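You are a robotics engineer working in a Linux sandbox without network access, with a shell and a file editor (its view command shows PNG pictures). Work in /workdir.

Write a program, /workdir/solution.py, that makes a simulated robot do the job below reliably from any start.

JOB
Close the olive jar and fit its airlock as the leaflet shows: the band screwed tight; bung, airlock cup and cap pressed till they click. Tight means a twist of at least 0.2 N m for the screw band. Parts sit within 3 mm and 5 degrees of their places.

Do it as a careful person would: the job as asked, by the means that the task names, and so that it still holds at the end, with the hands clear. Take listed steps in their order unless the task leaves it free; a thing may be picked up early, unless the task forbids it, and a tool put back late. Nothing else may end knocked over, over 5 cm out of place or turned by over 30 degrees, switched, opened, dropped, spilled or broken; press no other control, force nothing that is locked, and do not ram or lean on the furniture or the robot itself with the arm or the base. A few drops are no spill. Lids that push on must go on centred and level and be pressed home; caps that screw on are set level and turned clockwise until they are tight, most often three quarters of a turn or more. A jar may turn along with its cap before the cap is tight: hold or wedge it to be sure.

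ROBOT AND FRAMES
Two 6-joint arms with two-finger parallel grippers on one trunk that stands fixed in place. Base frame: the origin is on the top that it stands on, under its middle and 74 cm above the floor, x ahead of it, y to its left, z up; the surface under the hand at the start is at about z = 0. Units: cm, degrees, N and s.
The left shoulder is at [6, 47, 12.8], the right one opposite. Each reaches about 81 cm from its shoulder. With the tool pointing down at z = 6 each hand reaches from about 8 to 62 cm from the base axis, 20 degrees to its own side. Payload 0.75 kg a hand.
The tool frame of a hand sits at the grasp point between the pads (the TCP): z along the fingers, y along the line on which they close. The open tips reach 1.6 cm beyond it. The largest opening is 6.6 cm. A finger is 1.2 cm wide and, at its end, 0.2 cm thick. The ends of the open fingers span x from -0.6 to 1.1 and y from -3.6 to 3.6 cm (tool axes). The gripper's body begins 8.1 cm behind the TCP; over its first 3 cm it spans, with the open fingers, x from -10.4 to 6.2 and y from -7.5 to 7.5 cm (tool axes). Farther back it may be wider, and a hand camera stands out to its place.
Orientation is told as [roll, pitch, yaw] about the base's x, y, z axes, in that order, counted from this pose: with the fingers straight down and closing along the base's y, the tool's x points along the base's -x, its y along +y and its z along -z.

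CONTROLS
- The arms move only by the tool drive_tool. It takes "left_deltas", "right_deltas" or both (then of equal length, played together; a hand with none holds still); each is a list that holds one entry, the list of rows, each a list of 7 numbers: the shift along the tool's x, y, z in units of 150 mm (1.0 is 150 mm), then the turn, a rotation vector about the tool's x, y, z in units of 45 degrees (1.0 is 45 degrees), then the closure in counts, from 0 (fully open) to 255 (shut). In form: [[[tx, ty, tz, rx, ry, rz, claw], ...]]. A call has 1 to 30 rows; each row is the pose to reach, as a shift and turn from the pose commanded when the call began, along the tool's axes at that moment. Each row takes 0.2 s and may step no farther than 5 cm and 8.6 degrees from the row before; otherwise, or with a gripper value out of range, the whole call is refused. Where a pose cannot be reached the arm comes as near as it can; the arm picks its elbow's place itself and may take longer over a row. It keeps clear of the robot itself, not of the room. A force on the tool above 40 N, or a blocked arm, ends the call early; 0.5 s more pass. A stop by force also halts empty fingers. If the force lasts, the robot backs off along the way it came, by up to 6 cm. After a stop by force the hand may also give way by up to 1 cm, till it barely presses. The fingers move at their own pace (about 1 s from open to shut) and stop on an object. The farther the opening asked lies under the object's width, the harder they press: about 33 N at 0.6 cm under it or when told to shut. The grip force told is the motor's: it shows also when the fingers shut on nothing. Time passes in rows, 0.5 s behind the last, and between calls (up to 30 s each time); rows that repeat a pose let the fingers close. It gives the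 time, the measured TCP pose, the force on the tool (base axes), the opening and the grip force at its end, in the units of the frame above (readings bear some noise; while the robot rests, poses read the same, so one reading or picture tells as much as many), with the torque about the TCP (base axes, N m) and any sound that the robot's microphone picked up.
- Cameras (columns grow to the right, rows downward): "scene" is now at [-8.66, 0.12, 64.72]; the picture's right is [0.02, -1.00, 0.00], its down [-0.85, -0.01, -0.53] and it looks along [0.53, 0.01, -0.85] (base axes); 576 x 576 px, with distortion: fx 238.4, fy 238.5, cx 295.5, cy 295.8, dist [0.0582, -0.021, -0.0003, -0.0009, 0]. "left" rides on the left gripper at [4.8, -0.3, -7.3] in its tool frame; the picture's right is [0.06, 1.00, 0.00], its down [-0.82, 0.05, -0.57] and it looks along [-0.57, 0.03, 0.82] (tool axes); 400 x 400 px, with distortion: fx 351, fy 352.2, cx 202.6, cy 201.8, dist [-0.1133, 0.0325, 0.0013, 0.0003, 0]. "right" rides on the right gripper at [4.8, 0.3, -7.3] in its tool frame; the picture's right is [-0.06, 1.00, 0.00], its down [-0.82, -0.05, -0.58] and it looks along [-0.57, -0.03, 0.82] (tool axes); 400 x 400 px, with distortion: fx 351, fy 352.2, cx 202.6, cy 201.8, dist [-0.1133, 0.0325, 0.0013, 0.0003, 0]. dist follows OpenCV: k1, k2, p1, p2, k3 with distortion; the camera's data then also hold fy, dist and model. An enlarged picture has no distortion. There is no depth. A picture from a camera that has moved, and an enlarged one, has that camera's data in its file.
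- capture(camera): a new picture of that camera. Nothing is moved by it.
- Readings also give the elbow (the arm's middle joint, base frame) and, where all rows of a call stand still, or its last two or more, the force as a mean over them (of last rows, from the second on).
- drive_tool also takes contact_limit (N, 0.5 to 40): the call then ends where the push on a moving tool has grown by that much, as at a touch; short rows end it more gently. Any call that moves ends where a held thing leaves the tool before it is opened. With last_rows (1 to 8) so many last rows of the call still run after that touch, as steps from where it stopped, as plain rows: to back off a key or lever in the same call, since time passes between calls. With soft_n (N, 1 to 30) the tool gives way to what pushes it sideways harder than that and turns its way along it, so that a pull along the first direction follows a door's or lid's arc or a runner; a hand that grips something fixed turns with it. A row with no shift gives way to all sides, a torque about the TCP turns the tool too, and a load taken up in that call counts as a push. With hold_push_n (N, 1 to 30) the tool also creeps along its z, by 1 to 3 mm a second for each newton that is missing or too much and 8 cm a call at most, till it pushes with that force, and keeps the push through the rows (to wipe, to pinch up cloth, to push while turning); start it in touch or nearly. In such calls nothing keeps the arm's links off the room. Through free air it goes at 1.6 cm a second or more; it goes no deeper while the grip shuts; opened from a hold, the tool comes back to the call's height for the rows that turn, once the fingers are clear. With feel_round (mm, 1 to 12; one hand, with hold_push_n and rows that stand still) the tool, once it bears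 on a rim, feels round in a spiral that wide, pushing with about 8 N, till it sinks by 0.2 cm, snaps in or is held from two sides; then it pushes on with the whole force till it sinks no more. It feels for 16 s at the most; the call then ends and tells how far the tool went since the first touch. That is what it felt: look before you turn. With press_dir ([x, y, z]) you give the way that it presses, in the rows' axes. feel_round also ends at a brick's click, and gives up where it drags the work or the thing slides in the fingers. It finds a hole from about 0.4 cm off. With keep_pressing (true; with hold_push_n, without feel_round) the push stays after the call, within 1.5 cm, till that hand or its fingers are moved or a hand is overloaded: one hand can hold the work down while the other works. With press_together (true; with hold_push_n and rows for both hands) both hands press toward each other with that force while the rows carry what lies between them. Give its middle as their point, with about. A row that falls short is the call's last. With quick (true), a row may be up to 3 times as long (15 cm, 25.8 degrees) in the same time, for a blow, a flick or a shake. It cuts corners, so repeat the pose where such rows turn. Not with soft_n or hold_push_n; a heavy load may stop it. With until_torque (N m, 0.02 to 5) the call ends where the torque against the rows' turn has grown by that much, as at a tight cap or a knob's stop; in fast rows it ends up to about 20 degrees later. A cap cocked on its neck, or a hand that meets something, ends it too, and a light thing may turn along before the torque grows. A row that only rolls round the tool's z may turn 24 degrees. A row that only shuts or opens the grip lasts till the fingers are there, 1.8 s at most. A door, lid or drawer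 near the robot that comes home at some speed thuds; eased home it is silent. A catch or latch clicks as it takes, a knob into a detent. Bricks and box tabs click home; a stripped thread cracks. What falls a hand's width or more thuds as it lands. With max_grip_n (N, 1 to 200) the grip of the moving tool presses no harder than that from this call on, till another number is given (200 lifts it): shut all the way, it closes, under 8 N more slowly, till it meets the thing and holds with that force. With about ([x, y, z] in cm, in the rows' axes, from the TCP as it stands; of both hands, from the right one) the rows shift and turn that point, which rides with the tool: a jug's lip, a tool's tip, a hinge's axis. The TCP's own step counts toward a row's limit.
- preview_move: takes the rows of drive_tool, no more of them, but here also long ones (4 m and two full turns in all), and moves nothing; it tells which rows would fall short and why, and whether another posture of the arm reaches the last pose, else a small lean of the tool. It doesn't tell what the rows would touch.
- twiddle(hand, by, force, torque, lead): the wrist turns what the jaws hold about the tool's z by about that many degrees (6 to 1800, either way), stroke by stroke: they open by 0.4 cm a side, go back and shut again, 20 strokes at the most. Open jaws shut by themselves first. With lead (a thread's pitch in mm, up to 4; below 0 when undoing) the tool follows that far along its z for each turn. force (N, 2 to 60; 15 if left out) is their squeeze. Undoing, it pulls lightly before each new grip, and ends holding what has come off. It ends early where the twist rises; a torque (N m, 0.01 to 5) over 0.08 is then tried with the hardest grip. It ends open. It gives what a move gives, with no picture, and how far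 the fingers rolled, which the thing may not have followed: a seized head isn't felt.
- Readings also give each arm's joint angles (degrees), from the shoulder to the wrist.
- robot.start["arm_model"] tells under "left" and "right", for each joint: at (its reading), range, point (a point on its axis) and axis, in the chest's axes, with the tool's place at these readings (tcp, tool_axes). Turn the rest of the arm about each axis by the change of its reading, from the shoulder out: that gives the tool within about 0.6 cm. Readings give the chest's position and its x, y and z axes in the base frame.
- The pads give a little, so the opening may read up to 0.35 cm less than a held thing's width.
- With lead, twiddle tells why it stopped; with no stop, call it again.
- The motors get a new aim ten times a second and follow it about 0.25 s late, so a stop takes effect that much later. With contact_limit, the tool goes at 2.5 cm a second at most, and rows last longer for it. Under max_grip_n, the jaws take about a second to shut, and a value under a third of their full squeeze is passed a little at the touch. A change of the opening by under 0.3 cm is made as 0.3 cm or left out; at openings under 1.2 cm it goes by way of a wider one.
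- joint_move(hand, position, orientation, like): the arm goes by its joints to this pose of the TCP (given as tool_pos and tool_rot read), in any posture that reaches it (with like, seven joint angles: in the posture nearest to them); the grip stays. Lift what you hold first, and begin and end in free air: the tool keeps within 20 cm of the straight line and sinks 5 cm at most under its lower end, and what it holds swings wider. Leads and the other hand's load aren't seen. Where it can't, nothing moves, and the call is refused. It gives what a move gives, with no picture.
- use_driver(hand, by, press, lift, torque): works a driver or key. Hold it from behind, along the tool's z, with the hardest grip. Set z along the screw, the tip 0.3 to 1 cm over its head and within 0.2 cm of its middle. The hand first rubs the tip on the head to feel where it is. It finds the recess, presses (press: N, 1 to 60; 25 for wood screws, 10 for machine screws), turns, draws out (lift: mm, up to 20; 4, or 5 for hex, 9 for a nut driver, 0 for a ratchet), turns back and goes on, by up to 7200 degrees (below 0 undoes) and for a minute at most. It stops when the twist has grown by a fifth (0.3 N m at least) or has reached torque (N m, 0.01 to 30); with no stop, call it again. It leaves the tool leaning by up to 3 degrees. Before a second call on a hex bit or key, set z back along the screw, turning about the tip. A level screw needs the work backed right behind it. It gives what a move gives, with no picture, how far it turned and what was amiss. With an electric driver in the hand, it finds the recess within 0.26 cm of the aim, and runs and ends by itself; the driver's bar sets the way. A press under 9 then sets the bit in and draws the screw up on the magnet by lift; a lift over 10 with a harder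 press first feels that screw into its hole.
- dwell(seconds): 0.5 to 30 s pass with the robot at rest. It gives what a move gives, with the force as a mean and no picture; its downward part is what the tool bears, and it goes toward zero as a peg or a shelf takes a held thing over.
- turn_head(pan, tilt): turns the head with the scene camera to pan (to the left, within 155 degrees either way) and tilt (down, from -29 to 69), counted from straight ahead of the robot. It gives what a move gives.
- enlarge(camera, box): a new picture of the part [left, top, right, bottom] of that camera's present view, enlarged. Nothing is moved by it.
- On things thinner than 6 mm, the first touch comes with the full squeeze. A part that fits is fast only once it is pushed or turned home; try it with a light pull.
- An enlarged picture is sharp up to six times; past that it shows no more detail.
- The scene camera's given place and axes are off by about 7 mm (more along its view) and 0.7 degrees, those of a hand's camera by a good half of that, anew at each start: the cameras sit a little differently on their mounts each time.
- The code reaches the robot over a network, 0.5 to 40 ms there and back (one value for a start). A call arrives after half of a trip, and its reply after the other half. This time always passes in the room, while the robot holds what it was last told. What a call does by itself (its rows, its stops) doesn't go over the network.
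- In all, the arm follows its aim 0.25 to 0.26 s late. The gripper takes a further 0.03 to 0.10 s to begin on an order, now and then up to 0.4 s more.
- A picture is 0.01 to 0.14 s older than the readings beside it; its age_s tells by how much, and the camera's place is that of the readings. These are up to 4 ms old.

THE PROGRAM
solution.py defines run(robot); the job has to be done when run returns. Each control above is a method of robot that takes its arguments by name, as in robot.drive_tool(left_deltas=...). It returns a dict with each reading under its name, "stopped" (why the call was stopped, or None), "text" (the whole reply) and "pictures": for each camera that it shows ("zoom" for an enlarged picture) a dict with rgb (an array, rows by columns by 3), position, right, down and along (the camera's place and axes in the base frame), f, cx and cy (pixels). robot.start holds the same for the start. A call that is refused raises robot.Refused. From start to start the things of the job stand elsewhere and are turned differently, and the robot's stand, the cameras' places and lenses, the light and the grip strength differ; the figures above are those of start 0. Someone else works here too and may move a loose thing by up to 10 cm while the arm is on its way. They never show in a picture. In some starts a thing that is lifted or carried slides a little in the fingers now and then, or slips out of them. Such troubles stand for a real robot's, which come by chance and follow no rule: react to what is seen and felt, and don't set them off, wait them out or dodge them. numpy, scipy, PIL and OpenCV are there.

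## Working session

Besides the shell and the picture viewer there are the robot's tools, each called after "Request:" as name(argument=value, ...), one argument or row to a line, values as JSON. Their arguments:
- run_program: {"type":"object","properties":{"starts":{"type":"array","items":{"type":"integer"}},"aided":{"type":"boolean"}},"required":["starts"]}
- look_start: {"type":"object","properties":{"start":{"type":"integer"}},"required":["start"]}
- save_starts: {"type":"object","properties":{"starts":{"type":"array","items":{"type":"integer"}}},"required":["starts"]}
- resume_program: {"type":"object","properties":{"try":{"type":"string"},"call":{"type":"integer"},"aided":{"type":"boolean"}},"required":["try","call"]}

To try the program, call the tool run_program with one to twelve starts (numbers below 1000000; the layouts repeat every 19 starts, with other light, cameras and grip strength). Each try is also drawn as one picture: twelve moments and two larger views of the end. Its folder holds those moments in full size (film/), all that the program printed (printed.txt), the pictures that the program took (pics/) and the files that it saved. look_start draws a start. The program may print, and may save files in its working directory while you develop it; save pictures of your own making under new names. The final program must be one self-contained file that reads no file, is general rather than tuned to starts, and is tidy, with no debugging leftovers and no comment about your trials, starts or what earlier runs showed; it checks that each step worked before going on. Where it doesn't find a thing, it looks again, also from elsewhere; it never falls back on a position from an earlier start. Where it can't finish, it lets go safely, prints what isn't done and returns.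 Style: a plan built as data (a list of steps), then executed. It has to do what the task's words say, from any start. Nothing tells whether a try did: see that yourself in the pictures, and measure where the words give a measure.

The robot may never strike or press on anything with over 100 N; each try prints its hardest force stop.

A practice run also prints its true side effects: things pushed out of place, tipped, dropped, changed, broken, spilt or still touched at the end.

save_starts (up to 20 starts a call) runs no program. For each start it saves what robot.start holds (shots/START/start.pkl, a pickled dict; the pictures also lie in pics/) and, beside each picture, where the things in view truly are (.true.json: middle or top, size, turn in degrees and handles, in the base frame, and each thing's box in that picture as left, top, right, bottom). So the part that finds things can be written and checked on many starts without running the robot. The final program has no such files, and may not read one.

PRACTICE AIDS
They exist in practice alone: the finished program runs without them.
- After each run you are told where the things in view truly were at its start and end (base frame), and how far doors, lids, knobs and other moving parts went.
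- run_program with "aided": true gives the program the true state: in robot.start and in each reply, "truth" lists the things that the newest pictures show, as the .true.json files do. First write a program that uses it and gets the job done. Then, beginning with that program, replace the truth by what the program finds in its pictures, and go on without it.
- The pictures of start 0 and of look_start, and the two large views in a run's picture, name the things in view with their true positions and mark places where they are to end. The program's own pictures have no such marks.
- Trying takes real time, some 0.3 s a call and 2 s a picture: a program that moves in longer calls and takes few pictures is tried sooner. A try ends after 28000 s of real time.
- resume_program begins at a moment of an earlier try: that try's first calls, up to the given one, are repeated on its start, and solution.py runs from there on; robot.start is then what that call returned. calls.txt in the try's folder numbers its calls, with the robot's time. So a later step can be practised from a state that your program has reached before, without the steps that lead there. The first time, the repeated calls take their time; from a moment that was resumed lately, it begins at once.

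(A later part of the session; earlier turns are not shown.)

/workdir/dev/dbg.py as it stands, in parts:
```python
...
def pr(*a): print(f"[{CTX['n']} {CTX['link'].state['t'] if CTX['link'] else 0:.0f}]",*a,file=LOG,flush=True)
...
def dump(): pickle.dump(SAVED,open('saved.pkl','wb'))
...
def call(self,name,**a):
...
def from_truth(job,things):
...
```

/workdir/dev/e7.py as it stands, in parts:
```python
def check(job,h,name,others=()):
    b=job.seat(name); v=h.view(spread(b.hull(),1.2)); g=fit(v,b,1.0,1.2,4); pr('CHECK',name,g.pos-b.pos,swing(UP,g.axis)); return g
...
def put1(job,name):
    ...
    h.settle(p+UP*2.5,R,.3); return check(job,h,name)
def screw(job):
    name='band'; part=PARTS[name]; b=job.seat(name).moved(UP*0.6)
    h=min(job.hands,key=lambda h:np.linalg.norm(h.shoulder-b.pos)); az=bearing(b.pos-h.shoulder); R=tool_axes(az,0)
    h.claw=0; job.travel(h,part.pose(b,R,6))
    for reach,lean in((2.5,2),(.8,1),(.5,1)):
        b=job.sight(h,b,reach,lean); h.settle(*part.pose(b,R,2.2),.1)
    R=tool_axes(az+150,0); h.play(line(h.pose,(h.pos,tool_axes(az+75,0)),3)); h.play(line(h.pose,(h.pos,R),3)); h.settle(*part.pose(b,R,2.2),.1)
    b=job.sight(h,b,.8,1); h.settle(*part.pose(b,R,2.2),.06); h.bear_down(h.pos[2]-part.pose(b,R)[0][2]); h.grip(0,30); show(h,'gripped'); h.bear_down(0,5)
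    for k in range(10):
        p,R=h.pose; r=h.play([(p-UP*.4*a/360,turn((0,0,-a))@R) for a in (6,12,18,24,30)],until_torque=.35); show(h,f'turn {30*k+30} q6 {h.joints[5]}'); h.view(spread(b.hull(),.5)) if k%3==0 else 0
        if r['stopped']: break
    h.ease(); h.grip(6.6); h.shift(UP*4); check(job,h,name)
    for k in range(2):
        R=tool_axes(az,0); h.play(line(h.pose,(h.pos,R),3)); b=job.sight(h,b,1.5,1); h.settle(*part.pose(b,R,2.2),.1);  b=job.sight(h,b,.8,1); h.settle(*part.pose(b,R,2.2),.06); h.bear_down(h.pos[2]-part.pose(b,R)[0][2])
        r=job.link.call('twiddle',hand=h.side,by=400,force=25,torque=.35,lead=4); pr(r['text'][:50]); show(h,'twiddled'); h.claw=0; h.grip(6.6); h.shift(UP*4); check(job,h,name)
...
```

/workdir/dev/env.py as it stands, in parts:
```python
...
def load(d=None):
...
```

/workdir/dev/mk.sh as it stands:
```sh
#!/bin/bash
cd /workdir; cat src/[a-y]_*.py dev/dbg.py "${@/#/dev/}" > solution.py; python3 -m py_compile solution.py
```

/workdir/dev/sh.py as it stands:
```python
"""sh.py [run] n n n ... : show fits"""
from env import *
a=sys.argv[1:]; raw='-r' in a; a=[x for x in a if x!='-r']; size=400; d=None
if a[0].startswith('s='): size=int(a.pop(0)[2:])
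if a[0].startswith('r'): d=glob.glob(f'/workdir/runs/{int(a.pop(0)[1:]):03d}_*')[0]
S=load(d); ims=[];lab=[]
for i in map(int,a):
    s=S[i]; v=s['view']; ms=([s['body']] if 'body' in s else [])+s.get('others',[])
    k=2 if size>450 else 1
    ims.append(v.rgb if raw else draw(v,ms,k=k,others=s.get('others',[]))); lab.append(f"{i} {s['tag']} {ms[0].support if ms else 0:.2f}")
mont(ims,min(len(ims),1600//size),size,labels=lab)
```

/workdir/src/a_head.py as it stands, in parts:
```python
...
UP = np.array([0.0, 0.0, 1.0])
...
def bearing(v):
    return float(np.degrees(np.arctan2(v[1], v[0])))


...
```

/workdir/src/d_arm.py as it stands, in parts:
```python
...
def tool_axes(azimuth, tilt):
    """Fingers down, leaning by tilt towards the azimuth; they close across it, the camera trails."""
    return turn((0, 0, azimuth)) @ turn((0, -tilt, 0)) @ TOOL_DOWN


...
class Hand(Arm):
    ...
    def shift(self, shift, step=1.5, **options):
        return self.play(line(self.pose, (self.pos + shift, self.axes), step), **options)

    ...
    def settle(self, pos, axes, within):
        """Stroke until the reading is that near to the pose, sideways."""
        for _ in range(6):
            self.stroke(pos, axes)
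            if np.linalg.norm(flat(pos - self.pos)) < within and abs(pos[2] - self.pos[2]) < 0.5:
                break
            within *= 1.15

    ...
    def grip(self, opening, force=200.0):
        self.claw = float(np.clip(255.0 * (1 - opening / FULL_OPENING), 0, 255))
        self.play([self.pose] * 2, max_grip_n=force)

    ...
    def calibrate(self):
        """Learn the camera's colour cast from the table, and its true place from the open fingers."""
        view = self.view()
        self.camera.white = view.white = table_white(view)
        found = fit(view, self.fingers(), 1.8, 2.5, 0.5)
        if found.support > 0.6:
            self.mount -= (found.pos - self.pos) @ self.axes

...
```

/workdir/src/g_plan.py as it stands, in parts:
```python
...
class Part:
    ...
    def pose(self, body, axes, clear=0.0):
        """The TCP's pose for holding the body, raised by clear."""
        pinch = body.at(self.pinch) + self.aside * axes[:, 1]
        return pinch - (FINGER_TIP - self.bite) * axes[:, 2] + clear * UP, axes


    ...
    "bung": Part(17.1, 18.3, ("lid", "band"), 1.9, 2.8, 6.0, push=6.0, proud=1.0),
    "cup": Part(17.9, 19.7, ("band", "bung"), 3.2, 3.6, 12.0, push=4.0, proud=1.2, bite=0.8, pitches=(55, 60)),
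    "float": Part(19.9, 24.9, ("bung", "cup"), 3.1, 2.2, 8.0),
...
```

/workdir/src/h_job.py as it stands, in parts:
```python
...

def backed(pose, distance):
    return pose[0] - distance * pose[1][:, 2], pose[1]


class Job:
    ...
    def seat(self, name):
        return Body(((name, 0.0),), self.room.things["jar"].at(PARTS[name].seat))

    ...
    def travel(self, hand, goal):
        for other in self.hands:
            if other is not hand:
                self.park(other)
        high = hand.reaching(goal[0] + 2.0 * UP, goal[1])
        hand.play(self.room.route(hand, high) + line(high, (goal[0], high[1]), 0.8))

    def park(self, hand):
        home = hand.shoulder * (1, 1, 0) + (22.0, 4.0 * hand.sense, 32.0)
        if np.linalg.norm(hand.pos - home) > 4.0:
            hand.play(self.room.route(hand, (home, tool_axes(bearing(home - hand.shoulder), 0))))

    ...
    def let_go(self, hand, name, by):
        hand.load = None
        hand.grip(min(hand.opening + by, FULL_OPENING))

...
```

```bash
cd /workdir && grep -n "fetch lid" runs/013_start8/log.txt; awk '/fetch band/{f=1} f' runs/013_start8/log.txt | cut -c1-200 | head -170
```

```text
58:[60 96] fetch lid
[82 133] fetch band
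[82 133] take left band
[84 138]   fit#33 band moved [ 0.1  -0.21  0.21] turn [ 0.52  0.13 -0.  ] at [38.5  15.29  0.21] sup 0.93 fill 0.94 
[86 140]   fit#34 band moved [0.03 0.1  0.01] turn [ 0.1   0.06 -0.  ] at [38.55 15.32  0.24] sup 0.96 fill 0.92 
[90 145]   fit#35 band moved [-0.01 -0.    0.22] turn [-0.99 -0.8   0.01] at [38.13 15.69  3.42] sup 0.99 fill 0.90 
[90 145] load [0.22 0.02 1.93] [-0.4   0.   -0.91] lean [-0.32  0.64  0.  ] w 5.77
[90 145] align left band
[92 149]    TRUE band [-0.7  1.7 24.9] tilt 3 yaw -20.0
[92 149]   fit#36 band moved [ 0.   -0.03  0.  ] turn [-0.02  0.05 -0.  ] at [26.76 -6.99 24.35] sup 1.00 fill 0.90 
[92 149]   fit#37 seal+lid moved [-0.09 -0.16 -0.19] turn [ 0.13  0.07 -0.  ] at [27.42 -8.55  0.08] sup 0.87 fill 0.98 rel [-0.7   1.62  0.  ]
[95 154]    TRUE band [ 0.  -0.1 19.2] tilt 0 yaw -20.0
[95 154]   fit#38 band moved [ 0.01  0.03 -0.03] turn [-0.07 -0.07 -0.  ] at [27.51 -8.65 18.53] sup 1.00 fill 0.91 
[95 154]   fit#39 seal+lid moved [ 0.11  0.06 -0.05] turn [ 0.  0. -0.] at [27.57 -8.55  0.04] sup 0.94 fill 0.84 rel [-0.06 -0.09  0.  ]
[97 156]    TRUE band [ 0.1  0.  19.2] tilt 0 yaw -20.0
[97 156]   fit#40 band moved [-0.02 -0.01  0.04] turn [ 0.05  0.02 -0.  ] at [27.55 -8.56 18.56] sup 1.00 fill 0.91 
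[97 156]   fit#41 seal+lid moved [-0.03 -0.04  0.08] turn [ 0. -0. -0.] at [27.54 -8.59  0.12] sup 0.97 fill 0.85 rel [0.01 0.03 0.  ]
[98 159] depth 2.14 miss [0.   0.03 2.14]
[99 161] went [ 0.02 -0.1  -1.32] short 0.82
[99 161]  p [27.35 -8.13 18.06] F [2.7, -4.0, 12.9] [-0.37, 1.48, 3.24] M [0.25, 0.18, 0.02] w 5.71 19.1
[101 162]    TRUE seal [ 0.1  0.  16.3] tilt 0; band [ 0.1 -0.1 16.9] tilt 3 yaw -21.0
[101 162]   fit#42 band moved [-0.02  0.06  0.05] turn [3.   1.25 0.  ] at [27.52 -8.57 16.27] sup 0.81 fill 0.70 
[101 162] PROUD [-0.01  0.02  0.89] [ 3.06  1.23 -0.  ]
[101 162] let_go left  1.0
[105 166]    TRUE weight [ 0.   0.  14.4] tilt 0; band [ 0.   0.  16.8] tilt 0 yaw -21.0
[105 166]   fit#43 band moved [-0.07 -0.12  0.68] turn [-0.13  0.01  0.  ] at [27.47 -8.72 16.06] sup 0.82 fill 0.76 
[105 166] CHECK band [-0.07 -0.13  0.68] [-0.13  0.01  0.  ]
[108 176]   fit#44 band moved [ 0.49  1.24 -0.38] turn [-0.36  0.21  0.  ] at [28.03 -7.36 15.6 ] sup 0.81 fill 0.76 
[111 180]   fit#45 band moved [ 0.1  -0.04  0.  ] turn [-0.07 -0.08 -0.  ] at [28.16 -7.35 15.62] sup 0.83 fill 0.79 
[113 182]   fit#46 band moved [-0.05  0.    0.03] turn [ 0.03 -0.01 -0.  ] at [28.1  -7.34 15.65] sup 0.87 fill 0.79 
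[119 194]   fit#47 band moved [-0.49 -0.59 -0.02] turn [ 0.61 -0.35 -0.  ] at [27.62 -7.92 15.63] sup 0.82 fill 0.49 
[122 200] gripped p [27.54 -7.9  17.61] F [0.9, 3.1, 8.7] [0.5, 1.67, 6.78] M [-0.24, 0.0, -0.06] w 5.71 33.0
[124 202] turn 30 q6 -117.5 p [27.47 -7.75 17.55] F [2.1, 2.6, 7.0] [0.5, 1.67, 6.78] M [-0.13, -0.03, 0.06] w 5.71 32.7
[125 202]    TRUE lid [ 0.   0.1 17.2] tilt 0; band [ 0.   0.  16.8] tilt 0 yaw -50.0; JAR [27.5, -8.1, 8.3, -98.0, 0]
[126 204] turn 60 q6 -87.6 p [27.47 -7.65 17.57] F [1.8, 1.1, 6.3] [0.5, 1.67, 6.78] M [0.13, -0.13, 0.13] w 5.71 32.2
[127 206] turn 90 q6 -57.2 p [27.55 -7.62 17.57] F [5.4, 5.5, 6.5] [0.5, 1.67, 6.78] M [0.31, -0.17, 0.06] w 5.71 32.5
[128 207] turn 120 q6 -27.0 p [27.7  -7.67 17.59] F [2.8, 1.1, 6.2] [0.5, 1.67, 6.78] M [0.4, 0.04, 0.09] w 5.71 32.3
[129 207]    TRUE weight [-0.1 -0.1 14.6] tilt 2; seal [-0.1 -0.1 16.4] tilt 2; lid [-0.1  0.  17.3] tilt 2; band [-0.1 -0.1 16.8] tilt 2 yaw -140.0; JAR [27.4, -8.3, 8.4, -99.0, 2]
[130 209] turn 150 q6 3.0 p [27.77 -7.8  17.62] F [3.2, -1.7, 6.3] [0.5, 1.67, 6.78] M [0.36, 0.07, 0.1] w 5.71 32.4
[131 210] turn 180 q6 32.9 p [28.   -8.02 17.56] F [3.6, -3.6, 5.5] [0.5, 1.67, 6.78] M [0.71, 0.14, 0.05] w 5.68 31.5
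[132 212] turn 210 q6 63.0 p [28.04 -8.35 17.49] F [2.1, -9.9, 7.4] [0.5, 1.67, 6.78] M [0.66, -0.1, 0.11] w 5.68 32.3
[133 212]    TRUE weight [-0.1  0.2 14.6] tilt 2; seal [-0.1  0.3 16.4] tilt 2; lid [-0.1  0.4 17.3] tilt 2; band [-0.1  0.2 16.7] tilt 2 yaw 130.0; JAR [27.3, -8.9, 8.4, -110.0, 2]
[134 213] turn 240 q6 92.3 p [27.93 -8.48 17.46] F [0.5, -12.1, 7.1] [0.5, 1.67, 6.78] M [0.3, -0.3, 0.12] w 5.68 31.8
[135 215] turn 270 q6 121.8 p [27.77 -8.49 17.4 ] F [-0.3, -6.2, 13.1] [0.5, 1.67, 6.78] M [-0.09, -0.31, 0.08] w 5.68 31.8
[136 216] turn 300 q6 151.1 p [27.35 -8.15 17.36] F [-0.9, -1.8, 17.8] [0.5, 1.67, 6.78] M [-0.39, -0.14, 0.07] w 5.68 31.6
[137 216]    TRUE weight [ 0.2  0.2 14.7] tilt 3; seal [ 0.4  0.4 16.5] tilt 3; lid [ 0.4  0.4 17.4] tilt 3; band [ 0.3  0.3 16.7] tilt 3 yaw 41.0; JAR [26.6, -8.3, 8.5, -123.0, 3]
[141 219]    TRUE weight [ 0.  -0.1 14.4] tilt 0; seal [ 0.   0.1 16.3] tilt 0; lid [ 0.   0.1 17.2] tilt 0; band [ 0.   0.  16.5] tilt 0 yaw 33.0; JAR [26.3, -8.7, 8.3, -123.0, 0]
[141 219]   fit#48 band moved [-0.88 -0.24  0.03] turn [ 0.36  0.47 -0.  ] at [26.65 -8.83 15.42] sup 0.84 fill 0.71 
[141 219] CHECK band [-0.89 -0.24  0.03] [ 0.36  0.47 -0.  ]
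[143 224]   fit#49 band moved [-0.73 -0.09 -0.22] turn [-0.55  0.51  0.  ] at [26.86 -8.06 15.42] sup 0.85 fill 0.75 
[146 228]   fit#50 band moved [-0.04  0.03 -0.1 ] turn [-0.1  -0.09  0.  ] at [26.86 -7.99 15.32] sup 0.84 fill 0.79 
[149 310] STOP the arm has no room for the strokes
[149 310] TEXT fingers rolled: 329.0 | strokes: 5 | stopped: the arm has no room for the strokes
[149 310] t: 309.6
left_tool_pos: [28.03, 43.11, 31.76]
left
[149 310] twiddled p [26.87 -8.1  16.69] F [-2.8, 1.2, 0.0] [-2.03, 1.85, 2.41] M [0.24, -0.09, -0.03] w 5.71 22.6
[152 312]    TRUE weight [-0.1 -0.2 14.4] tilt 0; seal [ 0.1 -0.1 16.3] tilt 0; lid [ 0.  -0.1 17.2] tilt 0; band [ 0.   0.  16.2] tilt 0 yaw 76.0; JAR [26.4, -8.3, 8.3, -174.0, 0]
[152 312]   fit#51 band moved [-0.64  0.21 -0.07] turn [ 0.97  0.12 -0.  ] at [26.9  -8.36 15.31] sup 0.87 fill 0.74 
[152 312] CHECK band [-0.64  0.23 -0.07] [ 0.97  0.12 -0.  ]
[154 317]   fit#52 band moved [ 0.15  0.32 -0.23] turn [0.07 0.15 0.  ] at [27.01 -7.66 15.08] sup 0.82 fill 0.76 
[157 321]   fit#53 band moved [ 0.03  0.03 -0.13] turn [-0.29 -0.16  0.  ] at [27.05 -7.65 14.95] sup 0.84 fill 0.78 
[162 341] STOP the twist at the wrist rose to the torque asked for
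[162 341] TEXT fingers rolled: 7.0 | strokes: 2 | stopped: the twist at the wrist rose to the torque asked for
[162 341] t: 340.9
left_tool_pos: [28.03, 43.11, 31.77]
left
[162 341] twiddled p [26.79 -7.56 17.07] F [-0.3, -1.2, 0.4] [-0.38, -0.95, -0.53] M [0.06, -0.03, 0.0] w 6.61 0.1
[165 343]    TRUE weight [-0.1 -0.1 14.4] tilt 0; seal [ 0.1  0.  16.3] tilt 0; lid [ 0.   0.  17.2] tilt 0; band [ 0.   0.  16.2] tilt 0 yaw 62.0; JAR [26.0, -8.3, 8.3, 171.0, 0]
[165 343]   fit#54 band moved [-0.87  1.01 -0.2 ] turn [ 0.43 -0.02  0.  ] at [26.67 -7.57 15.18] sup 0.85 fill 0.79 
[165 343] CHECK band [-0.87  1.02 -0.2 ] [ 0.43 -0.02  0.  ]
[165 343] fetch bung
[165 343] take right bung
[167 348]   fit#55 bung moved [ 0.36  0.39 -0.03] turn [ 0.27 -0.73  0.  ] at [ 37.87 -32.4   -0.03] sup 0.93 fill 0.92 
[169 351]   fit#56 bung moved [-0.04  0.16  0.04] turn [ 0.39  0.25 -0.  ] at [ 37.69 -32.29  -0.01] sup 0.98 fill 0.93 
[171 353]   fit#57 bung moved [ 0.   -0.01  0.  ] turn [ 0.01  0.04 -0.  ] at [ 37.72 -32.33  -0.01] sup 0.95 fill 0.94 
[175 358]   fit#58 bung moved [0.13 0.25 0.23] turn [ 0.5  -0.87  0.  ] at [ 37.3  -32.35   3.68] sup 0.89 fill 0.92 
[175 358] load [0.21 0.03 3.  ] [-0.24  0.   -0.97] lean [ 4.98 -0.04  0.  ] w 2.63
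[175 358] align right bung
[177 362]    TRUE bung [ 0.6 -2.1 26.8] tilt 1
[177 362]   fit#59 bung moved [ 0.01  0.04 -0.02] turn [0.18 0.1  0.01] at [27.2  -9.62 25.27] sup 0.92 fill 0.88 
[177 362]   fit#60 lid+band moved [-0.97  0.89 -0.36] turn [ 0.37 -0.71  0.  ] at [26.78 -7.59 -0.24] sup 0.82 fill 0.82 rel [ 0.74 -1.87  0.  ]
[179 365]    TRUE bung [ 0.1 -0.4 21.6] tilt 2
[179 365]   fit#61 bung moved [-0.03 -0.02 -0.03] turn [-0.14 -0.19 -0.  ] at [26.49 -7.9  20.1 ] sup 0.91 fill 0.87 
[179 365]   fit#62 lid+band moved [0.02 0.11 0.05] turn [-0.   -0.01  0.  ] at [26.45 -7.66 -0.2 ] sup 0.83 fill 0.87 rel [ 0.04 -0.24  0.  ]
[181 368]    TRUE bung [ 0.  -0.1 21.3] tilt 1
[181 368]   fit#63 bung moved [0.02 0.01 0.05] turn [-0.06  0.03  0.  ] at [26.47 -7.63 19.75] sup 0.92 fill 0.88 
[181 368]   fit#64 lid+band moved [-0.01  0.04 -0.07] turn [ 0. -0.  0.] at [26.44 -7.62 -0.27] sup 0.84 fill 0.87 rel [ 0.03 -0.01  0.  ]
[183 372] depth 1.89 miss [-0.01  0.    1.89]
[184 374] went [-0.03  0.02 -2.02] short -0.13
[184 374]  p [26.31 -8.14 19.66] F [1.4, 1.5, 9.8] [-0.63, -0.8, 2.58] M [0.05, -0.04, -0.01] w 2.74 6.7
[186 375]    TRUE bung [ 0.   0.1 18.5] tilt 1
[186 375]   fit#65 bung moved [-0.   -0.03  0.64] turn [-0.49  0.24 -0.  ] at [26.38 -7.58 17.09] sup 0.72 fill 0.87 
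[186 375] PROUD [-0.06  0.04  0.25] [-1.26  0.59  0.  ]
[186 375] let_go right  1.0
[192 382]    TRUE bung [ 0.   0.  18.5] tilt 0
[192 382]   fit#66 bung moved [-0.01 -0.05  0.19] turn [-0.95 -0.07  0.  ] at [26.43 -7.69 17.02] sup 0.98 fill 0.88 
[192 382] CHECK bung [-0.01 -0.07  0.19] [-0.95 -0.07  0.  ]
[194 387] TEXT heard: snap
[194 387] pressed 10 p [26.33 -8.   21.25] F [3.3, 2.2, 20.0] [-1.45, -2.67, -1.32] M [0.15, -0.21, -0.03] w 1.71 0.7
[194 387] went [-0.02  0.04 -1.22]
[197 393] pressed 20 p [26.35 -8.01 21.24] F [5.6, 7.5, 35.3] [-1.45, -2.67, -1.32] M [0.06, -0.18, 0.08] w 1.74 0.5
[197 393] went [-0.05 -0.01 -1.5 ]
[201 401] STOP stopped in row 14 (right hand): the force on the tool passed its limit at 40 N (the readings are from after the stop); the commanded pose is now the measured one
[201 401] TEXT stops so far: 1, the hardest at 40 N
[201 401] Traceback (most recent call last):
  File "solution.py", line 1136, in run
    h=put(job,'bung'); job.let_go(h,'',1.0); tap(job,h,'bung',1.7,[10,20,30]); job.room.stack_top=19.7
                                             ~~~^^^^^^^^^^^^^^^^^^^^^^^^^^^^^
  File "solution.py", line 1110, in tap
    h.settle(p+UP*1.5,R,.1); p0=h.pos; h.bear_down(p0[2]-p[2]+.2,F); show(h,f'pressed {F}'); pr('went',h.pos-p0); h.ease()
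                                       ~~~~~~~~~~~^^^^^^^^^^^^^^^^^
  File "solution.py", line 655, in bear_down
    reply = self.play(line(self.pose, goal, 0.35) + line(goal, self.forward(aim), 0.5))
  File "solution.py", line 622, in play
    raise Trouble(f"the {self.side} arm {reply['stopped']}")
<run_path>.Trouble: the right arm stopped in row 14 (right hand): the force on the tool passed its limit at 40 N (the readings are from after the stop); the commanded pose is now the measured one
```

View /workdir/runs/013_start8/film.png

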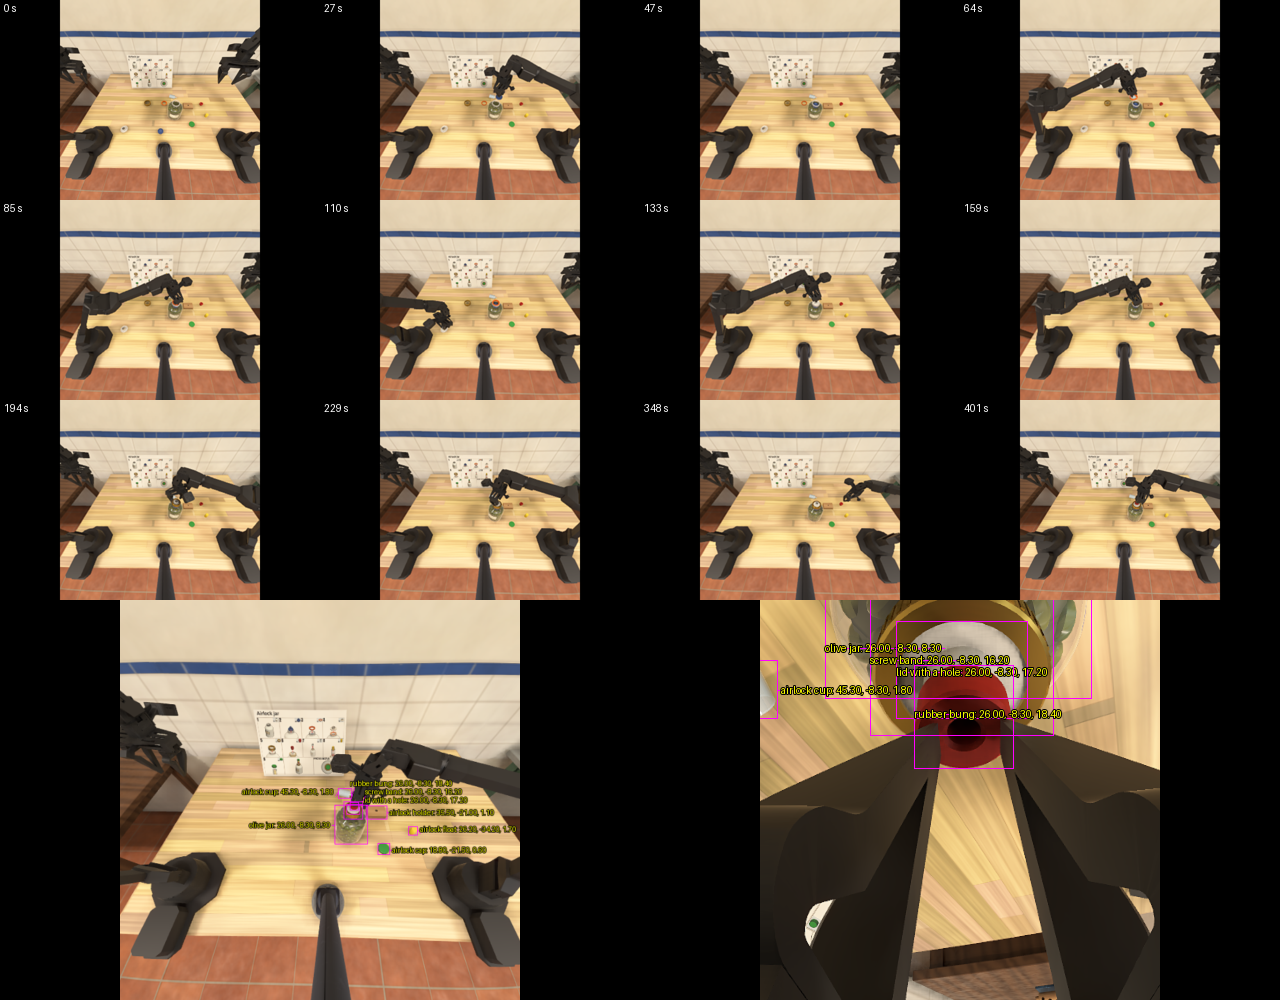

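```bash
cd /workdir; sed -n 188,202p runs/013_start8/calls.txt | cut -c1-160; python3 - <<'E'
import pickle
s=pickle.load(open('/workdir/shots/8/start.pkl','rb'))
print(s.keys()); print(s['arm_model']['left']['point'][1], s['arm_model']['right']['point'][1], s['chest position'])
E
ls -la --time-style=full-iso runs/013_start8 runs/012_start8 | head -30
```

```text
188 377.6 s drive_tool
189 378.7 s drive_tool
190 380.6 s drive_tool
191 382.4 s drive_tool
192 382.4 s enlarge
193 384.6 s drive_tool
194 386.7 s drive_tool
195 387.8 s drive_tool
196 389.7 s drive_tool
197 392.6 s drive_tool
198 394.1 s drive_tool
199 396.1 s drive_tool
200 398.0 s drive_tool
201 401.2 s drive_tool
dict_keys(['stopped', 'text', 't', 'left_tool_pos', 'left_tool_rot', 'left_contact_force', 'left_moment', 'left_grip_width', 'left_grasp_force', 'left_joint angles', 'left_elbow', 'right_tool_pos', 'right_tool_rot', 'right_contact_force', 'right_moment', 'right_grip_width', 'right_grasp_force', 'right_joint angles', 'right_elbow', 'chest position', 'chest axes', 'head pan, tilt', 'pictures', 'arm_model'])
[6.0, 47.0, 0.0] [6.0, -47.0, 0.0] [-0.0, -0.0, 12.8]
runs/012_start8:
total 7056
drwxr-xr-x  4 agent agent    4096 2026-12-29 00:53:41.708941258 +0000 .
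drwxr-xr-x 13 agent agent    4096 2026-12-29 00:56:40.076947777 +0000 ..
-rw-r--r--  1 agent agent     746 1970-01-01 00:00:00.000000000 +0000 calls.txt
drwxr-xr-x  2 agent agent    4096 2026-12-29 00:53:41.696941258 +0000 film
-rw-r--r--  1 agent agent  884283 1970-01-01 00:00:00.000000000 +0000 film.png
-rw-r--r--  1 agent agent    3715 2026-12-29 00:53:28.192940764 +0000 log.txt
drwxr-xr-x  2 agent agent    4096 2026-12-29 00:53:25.811701734 +0000 pics
-rw-r--r--  1 agent agent       0 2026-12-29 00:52:17.223393552 +0000 printed.txt
-rw-r--r--  1 agent agent 6256236 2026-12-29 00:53:28.199793422 +0000 saved.pkl
-rw-r--r--  1 agent agent   55830 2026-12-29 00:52:16.885862902 +0000 solution.py

runs/013_start8:
total 26460
drwxr-xr-x  4 agent agent     4096 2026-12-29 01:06:20.756969001 +0000 .
drwxr-xr-x 13 agent agent     4096 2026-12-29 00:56:40.076947777 +0000 ..
-rw-r--r--  1 agent agent     4271 1970-01-01 00:00:00.000000000 +0000 calls.txt
drwxr-xr-x  2 agent agent     4096 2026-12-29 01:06:20.740969000 +0000 film
-rw-r--r--  1 agent agent   999271 1970-01-01 00:00:00.000000000 +0000 film.png
-rw-r--r--  1 agent agent    16718 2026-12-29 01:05:40.238203949 +0000 log.txt
drwxr-xr-x  2 agent agent     4096 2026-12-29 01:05:10.521093230 +0000 pics
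-rw-r--r--  1 agent agent        0 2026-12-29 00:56:40.386914356 +0000 printed.txt
-rw-r--r--  1 agent agent 25987695 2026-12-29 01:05:40.256967520 +0000 saved.pkl
-rw-r--r--  1 agent agent    56238 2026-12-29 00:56:40.086166784 +0000 solution.py
```

```bash
cd /workdir && cat >> dev/dbg.py <<'E'
def resumed(robot):
    if 'arm_model' not in robot.start:
        robot.start['arm_model']={'left':{'point':[0,[6,47,0]]},'right':{'point':[0,[6,-47,0]]}}
        robot.start['pictures']={s:robot.capture(camera=s)['pictures'][s] for s in('left','right','scene')}
    return robot
E
python3 - <<'E'
s=open('/workdir/dev/e7.py').read()
s=s[:s.index('def screw(job)')]+'''
def looks(job,h,name,tilts,back,up):
    b=job.seat(name)
    for tilt in tilts:
        R=tool_axes(bearing(b.pos-h.shoulder),tilt); job.travel(h,backed((b.middle+UP*up,R),back)); check(job,h,name)
def run(robot):
    job=Job(resumed(robot)); L,R_=job.hands
    try:
        R_.shift(UP*4); R_.grip(6.6); L.lean[:2]=(-.25,1.2); R_.lean[:2]=(5.2,-.3); job.room.stack_top=19.7
        job.park(R_)
        from_truth(job,[t for t in job.link.call('capture',camera='scene')['truth'] if t['centre'][2]<10 or t['name']=='leaflet'])
        for h in job.hands: h.calibrate()
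        h=put1(job,'cup'); job.let_go(h,'',1.5); h.shift(UP*1); h.settle(*backed(h.pose,4),.5); check(job,h,'cup'); job.room.stack_top=26.5
        looks(job,R_,'cup',(60,35,15),5,3)
    except Exception: pr(traceback.format_exc())
    finally: dump()
'''
open('/workdir/dev/e8.py','w').write(s)
E
dev/mk.sh e8.py
```

```text
(no output)
```

Request:
resume_program(
  try="013_start8",
  call=195,
  aided=true,
)

```text
start 8: the program crashed; ended at 388 s after 0 calls; force stops 0; side effects: oj bung is still touched; picture: runs/014_start8/film.png
truly, at the start (base frame, cm): olive jar middle [27.6, -8.0, 8.3], turned -98.0 degrees; stoneware weight middle [12.9, 2.6, 1.3], turned 97.0 degrees; rubber seal middle [38.6, 0.1, 0.4], turned -93.0 degrees; lid with a hole middle [14.3, 29.9, 1.1], turned -12.0 degrees; airlock float middle [26.2, -34.2, 1.7], turned 27.0 degrees; screw band middle [38.4, 15.5, 0.9], turned 5.0 degrees; rubber bung middle [37.5, -32.8, 1.3], turned 27.0 degrees; airlock cup middle [45.3, -8.3, 1.8], turned 167.0 degrees; airlock cap middle [18.8, -21.5, 0.6], turned -34.0 degrees; airlock holder middle [35.5, -21.0, 1.1], turned -90.0 degrees
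truly, at the end (base frame, cm): olive jar middle [26.0, -8.3, 8.3], turned 171.0 degrees; stoneware weight middle [25.9, -8.4, 14.4], turned -71.0 degrees; lid with a hole middle [26.0, -8.3, 17.2], turned 41.0 degrees; airlock float middle [26.2, -34.2, 1.7], turned 27.0 degrees; screw band middle [26.0, -8.3, 16.2], turned 62.0 degrees; rubber bung middle [26.0, -8.3, 18.4], turned 58.0 degrees; airlock cup middle [45.3, -8.3, 1.8], turned 167.0 degrees; airlock cap middle [18.8, -21.5, 0.6], turned -34.0 degrees; airlock holder middle [35.5, -21.0, 1.1], turned -90.0 degrees
Traceback (most recent call last):
  File "solution.py", line 1123, in run
    job=Job(resumed(robot)); L,R_=job.hands
  File "solution.py", line 860, in __init__
    self.link = Link(robot)
                ~~~~^^^^^^^
  File "solution.py", line 707, in __init__
    self.hands = [Hand(self, side) for side in ("left", "right")]
                  ~~~~^^^^^^^^^^^^
  File "solution.py", line 569, in __init__
    self.camera = View(start["pictures"][side])
                       ~~~~~~~~~~~~~~~~~^^^^^^
KeyError: 'left'
```

```bash
cd /workdir && python3 - <<'E'
p='dev/dbg.py'; s=open(p).read()
s=s.replace("""[6,-47,0]]}}
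        robot.start['pictures']""","""[6,-47,0]]}}
    if len(robot.start.get('pictures',()))<3:
        robot.start['pictures']""")
open(p,'w').write(s)
E
dev/mk.sh e8.py
```

```text
(no output)
```

Request:
resume_program(
  try="013_start8",
  call=195,
  aided=true,
)

```text
start 8: the program ran to its end; ended at 445 s after 36 calls; force stops 0; side effects: oj lock is still touched; picture: runs/015_start8/film.png
truly, at the start (base frame, cm): olive jar middle [27.6, -8.0, 8.3], turned -98.0 degrees; stoneware weight middle [12.9, 2.6, 1.3], turned 97.0 degrees; rubber seal middle [38.6, 0.1, 0.4], turned -93.0 degrees; lid with a hole middle [14.3, 29.9, 1.1], turned -12.0 degrees; airlock float middle [26.2, -34.2, 1.7], turned 27.0 degrees; screw band middle [38.4, 15.5, 0.9], turned 5.0 degrees; rubber bung middle [37.5, -32.8, 1.3], turned 27.0 degrees; airlock cup middle [45.3, -8.3, 1.8], turned 167.0 degrees; airlock cap middle [18.8, -21.5, 0.6], turned -34.0 degrees; airlock holder middle [35.5, -21.0, 1.1], turned -90.0 degrees
truly, at the end (base frame, cm): olive jar middle [26.0, -8.3, 8.3], turned 171.0 degrees; stoneware weight middle [25.9, -8.4, 14.4], turned -71.0 degrees; lid with a hole middle [26.0, -8.3, 17.2], turned 41.0 degrees; airlock float middle [26.2, -34.2, 1.7], turned 27.0 degrees; screw band middle [26.0, -8.3, 16.2], turned 62.0 degrees; rubber bung middle [26.0, -8.3, 18.4], turned 58.0 degrees; airlock cup middle [24.1, -12.6, 27.8], turned -135.0 degrees; airlock cap middle [18.8, -21.5, 0.6], turned -34.0 degrees; airlock holder middle [35.5, -21.0, 1.1], turned -90.0 degrees
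```

```bash
cd /workdir && cut -c1-200 $(ls -d runs/* | tail -1)/log.txt | tail -80
```

```text
[4 393]    TRUE weight [-0.1 -0.1 14.4] tilt 0; lid [ 0.   0.  17.2] tilt 0; band [ 0.   0.  16.2] tilt 0 yaw 62.0; bung [ 0.   0.  18.4] tilt 0; JAR [26.0, -8.3, 8.3, 171.0, 0]
[5 393]   fit#0 fingers moved [ 0.2  -0.27 -0.62] turn  at [28.19 42.81 31.15] sup 0.98  
[6 393]   fit#1 fingers moved [-0.65  0.08 -0.15] turn  at [ 28.02 -42.73  31.88] sup 1.00  
[6 393] fetch cup
[6 393] relay cup
[6 393] take right cup
[8 400]   fit#2 cup moved [ 0.21  0.66 -0.23] turn [ 0.54 -0.12 -0.9 ] at [ 44.67 -11.03   1.54] sup 0.91 fill 0.92 
[10 402]   fit#3 cup moved [-0.01  0.03 -0.04] turn [-0.12  0.03  0.61] at [ 44.68 -11.1    1.53] sup 0.89 fill 0.91 
[14 408]   fit#4 cup moved [0.06 0.17 0.56] turn [-1.15  0.27  0.01] at [ 44.39 -11.23   4.68] sup 0.88 fill 0.95 
[14 408] set_down right cup
[18 421] STOP stopped in row 10 (right hand): the force on the tool changed by as much as was asked; the commanded pose now lies on the row's line, as far along as the tool got
[18 421] let_go right cup 2.2
[20 423] take right cup
[22 426]   fit#5 cup moved [-0.55 -0.16 -0.99] turn [-0.05 -0.03 -1.72] at [41.07 -4.28  0.4 ] sup 0.89 fill 0.94 
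[24 429]   fit#6 cup moved [-0.06  0.01 -0.04] turn [-0.07 -0.04  0.73] at [40.96 -4.29  0.36] sup 0.88 fill 0.95 
[26 431]   fit#7 cup moved [0.01 0.06 0.03] turn [0.06 0.04 0.15] at [40.96 -4.23  0.4 ] sup 0.88 fill 0.94 
[30 437]   fit#8 cup moved [ 0.15 -0.08  0.32] turn [ 0.26  0.16 -0.13] at [40.42 -4.64  3.11] sup 0.90 fill 0.97 
[30 437] load [2.69 0.   2.43] [-0.83 -0.   -0.56] lean [5.03 0.05 0.  ] w 3.44
[30 437] align right cup
[33 445]    TRUE cup [-1.9 -4.3 27.8] tilt 4
[33 445]   fit#9 cup moved [-0.01  0.02 -0.41] turn [ 1.52 -0.93  0.03] at [ 24.04 -11.51  24.66] sup 0.82 fill 0.99 
[33 445]   fit#10 band+bung moved [ 2.96 -0.75  1.32] turn [ 0. -0.  0.] at [28.96 -9.05  1.32] sup 0.09 fill 0.00 rel [-4.91 -2.46  0.  ]
[33 445] Traceback (most recent call last):
  File "solution.py", line 1130, in run
    h=put1(job,'cup'); job.let_go(h,'',1.5); h.shift(UP*1); h.settle(*backed(h.pose,4),.5); check(job,h,'cup'); job.room.stack_top=26.5
  File "solution.py", line 1102, in put1
    depth=job.align(h,name,axes); p0=h.pos; pr(f'depth {depth:.2f} miss',h.held.pos-job.seat(name).pos)
  File "solution.py", line 1067, in g
    return f(self,*a,**k)
  File "solution.py", line 964, in align
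    stack = self.sight(hand, stack, reach, lean)
  File "solution.py", line 918, in sight
    return hand.level(self.confirm(fit(view, body, reach, 0.8 * reach, lean, held)))
                      ~~~~~~~~~~~~^^^^^^^^^^^^^^^^^^^^^^^^^^^^^^^^^^^^^^^^^^^^^^^^^
  File "solution.py", line 923, in confirm
    raise Trouble(f"the {body.parts[-1][0]} is not where it was expected")
<run_path>.Trouble: the bung is not where it was expected
```

```bash
cd /workdir/dev && python3 sh.py s=400 2 4 8 10
```

```text
(no output)
```

View /workdir/m1.png

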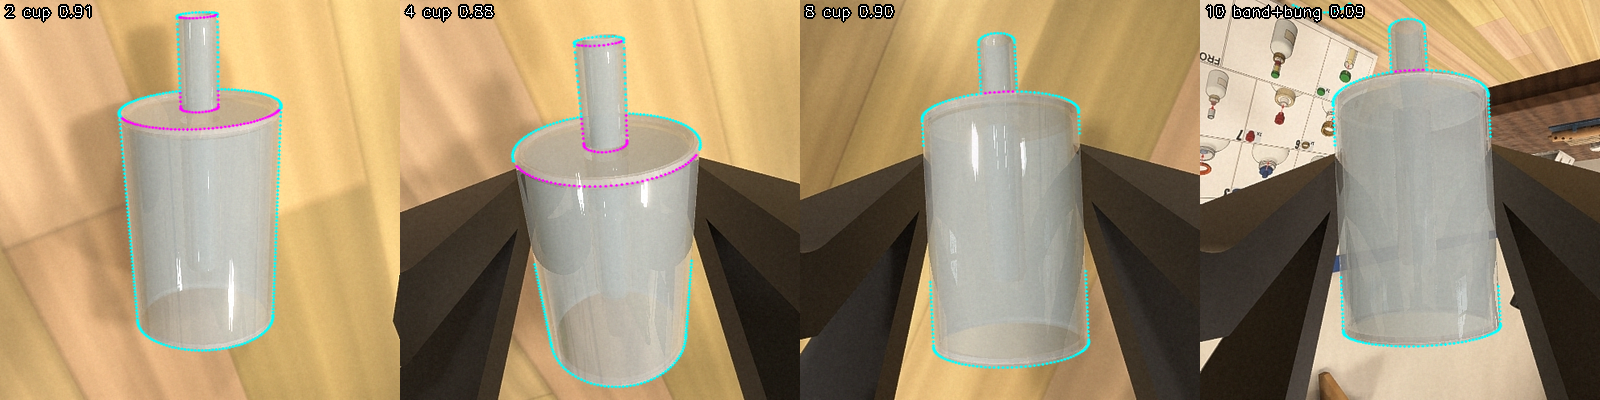

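View /workdir/runs/015_start8/film.png

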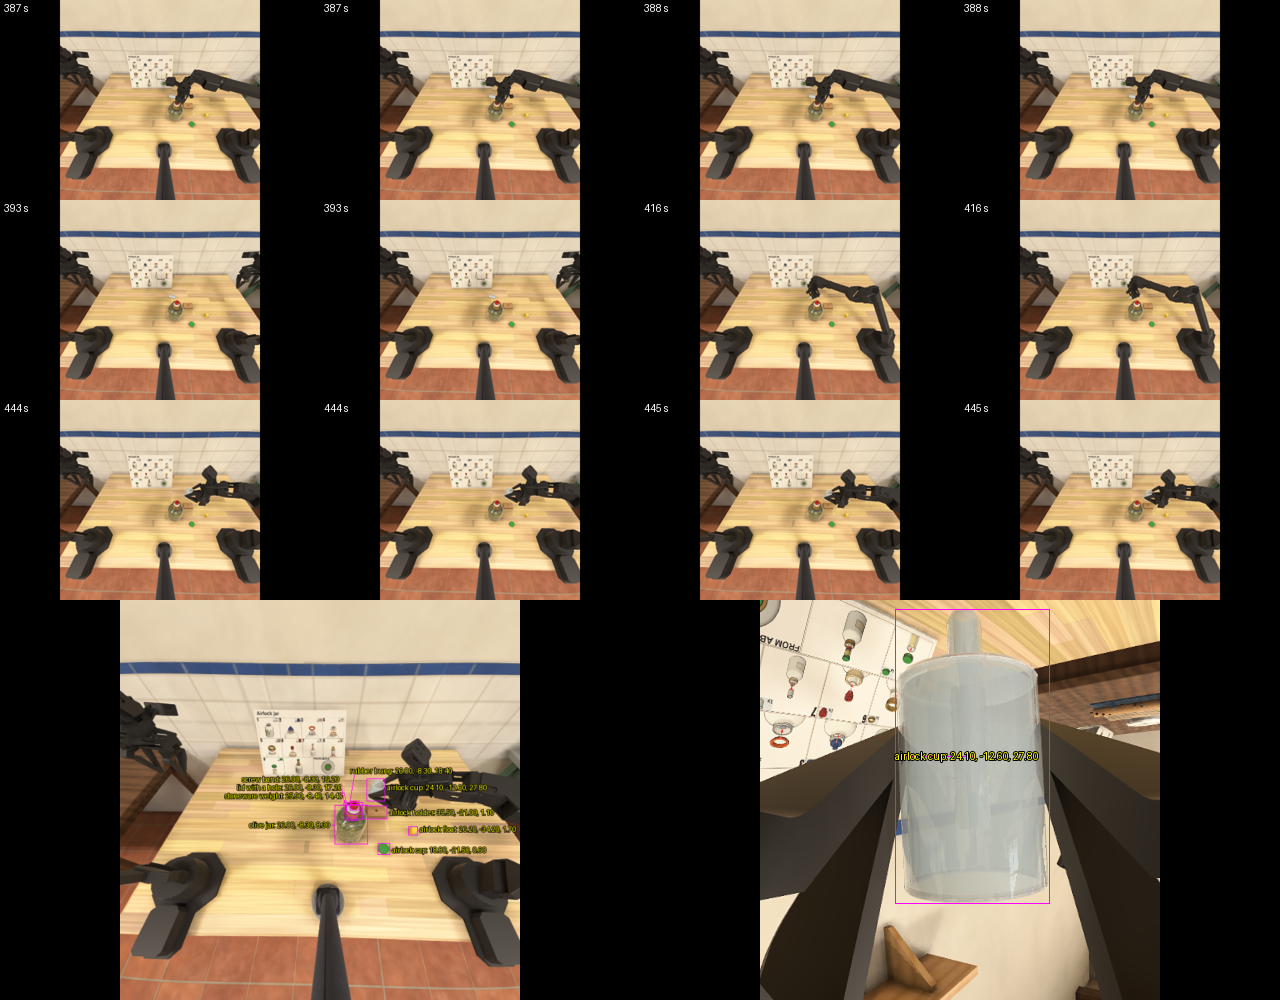

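```bash
cd /workdir && python3 - <<'E'
p='src/g_plan.py'; s=open(p).read()
s=s.replace('("band", "bung"), 3.2, 3.6, 12.0','("band", "bung"), 2.45, 3.6, 15.0')
open(p,'w').write(s)
p='src/h_job.py'; s=open(p).read()
s=s.replace('''def backed(pose, distance):
    return pose[0] - distance * pose[1][:, 2], pose[1]''','''def backed(pose, distance):
    """The pose drawn back along the line of sight of the hand's camera."""
    return pose[0] - distance * pose[1] @ (-0.57, 0.0, 0.82), pose[1]''')
open(p,'w').write(s)
p='dev/e8.py'; s=open(p).read()
s=s.replace("job.let_go(h,'',1.5); h.shift(UP*1); h.settle(*backed(h.pose,4),.5);","job.let_go(h,'',1.5); h.shift(UP*1); h.shift(backed(h.pose,5)[0]-h.pos); h.settle(*h.pose,.5);")
open(p,'w').write(s)
E
dev/mk.sh e8.py
```

```text
(no output)
```

Request:
resume_program(
  try="013_start8",
  call=195,
  aided=true,
)

```text
start 8: the program ran to its end; ended at 451 s after 42 calls; force stops 0; side effects: oj lock is still touched; picture: runs/016_start8/film.png
truly, at the start (base frame, cm): olive jar middle [27.6, -8.0, 8.3], turned -98.0 degrees; stoneware weight middle [12.9, 2.6, 1.3], turned 97.0 degrees; rubber seal middle [38.6, 0.1, 0.4], turned -93.0 degrees; lid with a hole middle [14.3, 29.9, 1.1], turned -12.0 degrees; airlock float middle [26.2, -34.2, 1.7], turned 27.0 degrees; screw band middle [38.4, 15.5, 0.9], turned 5.0 degrees; rubber bung middle [37.5, -32.8, 1.3], turned 27.0 degrees; airlock cup middle [45.3, -8.3, 1.8], turned 167.0 degrees; airlock cap middle [18.8, -21.5, 0.6], turned -34.0 degrees; airlock holder middle [35.5, -21.0, 1.1], turned -90.0 degrees
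truly, at the end (base frame, cm): olive jar middle [26.0, -8.3, 8.3], turned 171.0 degrees; stoneware weight middle [25.9, -8.4, 14.4], turned -71.0 degrees; lid with a hole middle [26.0, -8.3, 17.2], turned 41.0 degrees; airlock float middle [26.2, -34.2, 1.7], turned 27.0 degrees; screw band middle [26.0, -8.3, 16.2], turned 62.0 degrees; rubber bung middle [26.0, -8.3, 18.4], turned 58.0 degrees; airlock cup middle [26.2, -8.2, 24.8], turned -131.0 degrees; airlock cap middle [18.8, -21.5, 0.6], turned -34.0 degrees; airlock holder middle [35.5, -21.0, 1.1], turned -90.0 degrees
```

```bash
cd /workdir && cut -c1-200 $(ls -d runs/* | tail -1)/log.txt | tail -n +14
```

```text
[22 424] take right cup
[24 428]   fit#6 cup moved [-0.26 -0.26 -1.36] turn [-0.28 -0.18 -1.1 ] at [40.95 -4.61  0.41] sup 0.89 fill 0.94 
[26 430]   fit#7 cup moved [-0.2  -0.13 -0.01] turn [0.05 0.03 0.97] at [40.66 -4.71  0.42] sup 0.89 fill 0.94 
[28 432]   fit#8 cup moved [-0.1   0.04 -0.03] turn [0.09 0.06 0.08] at [40.56 -4.68  0.39] sup 0.88 fill 0.94 
[30 435]   fit#9 cup moved [ 0.09 -0.02  0.08] turn [-0.   -0.    0.05] at [40.65 -4.7   0.46] sup 0.89 fill 0.94 
[34 440]   fit#10 cup moved [-0.03 -0.    0.33] turn [0.2  0.13 0.53] at [40.12 -5.06  3.08] sup 0.90 fill 0.97 
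[34 440] load [ 2.12 -0.02  2.08] [-0.82  0.01 -0.57] lean [ 5.07  0.05 -0.  ] w 3.53
[34 440] align right cup
[37 448]    TRUE cup [-2.2 -5.3 26.1] tilt 2
[37 448]   fit#11 cup moved [-0.13 -0.23  0.06] turn [ 1.   -0.02  0.03] at [ 23.46 -12.71  23.04] sup 0.60 fill 0.99 
[37 448]   fit#12 band+bung moved [-0.43  0.94  0.23] turn [-0.72 -1.32  0.  ] at [25.97 -7.58  0.24] sup 0.89 fill 0.94 rel [-1.99 -5.42  0.01]
[39 451]    TRUE cup [ 0.2  0.1 24.8] tilt 1
[39 451]   fit#13 cup moved [ 0.08  0.19 -0.09] turn [-1.23 -0.09 -0.01] at [25.64 -7.2  21.69] sup 0.88 fill 1.00 
[39 451]   fit#14 band+bung moved [ 0.2   0.1  -0.06] turn [-0.  0.  0.] at [25.58 -7.16  0.19] sup 0.37 fill 0.92 rel [ 0.06 -0.04  0.  ]
[39 451] Traceback (most recent call last):
  File "solution.py", line 1131, in run
    h=put1(job,'cup'); job.let_go(h,'',1.5); h.shift(UP*1); h.shift(backed(h.pose,5)[0]-h.pos); h.settle(*h.pose,.5); check(job,h,'cup'); job.room.stack_top=26.5
  File "solution.py", line 1103, in put1
    depth=job.align(h,name,axes); p0=h.pos; pr(f'depth {depth:.2f} miss',h.held.pos-job.seat(name).pos)
  File "solution.py", line 1068, in g
    return f(self,*a,**k)
  File "solution.py", line 965, in align
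    stack = self.sight(hand, stack, reach, lean)
  File "solution.py", line 919, in sight
    return hand.level(self.confirm(fit(view, body, reach, 0.8 * reach, lean, held)))
                      ~~~~~~~~~~~~^^^^^^^^^^^^^^^^^^^^^^^^^^^^^^^^^^^^^^^^^^^^^^^^^
  File "solution.py", line 924, in confirm
    raise Trouble(f"the {body.parts[-1][0]} is not where it was expected")
<run_path>.Trouble: the bung is not where it was expected
```

```bash
cd /workdir/dev && python3 sh.py s=520 10 12 14
```

```text
(no output)
```

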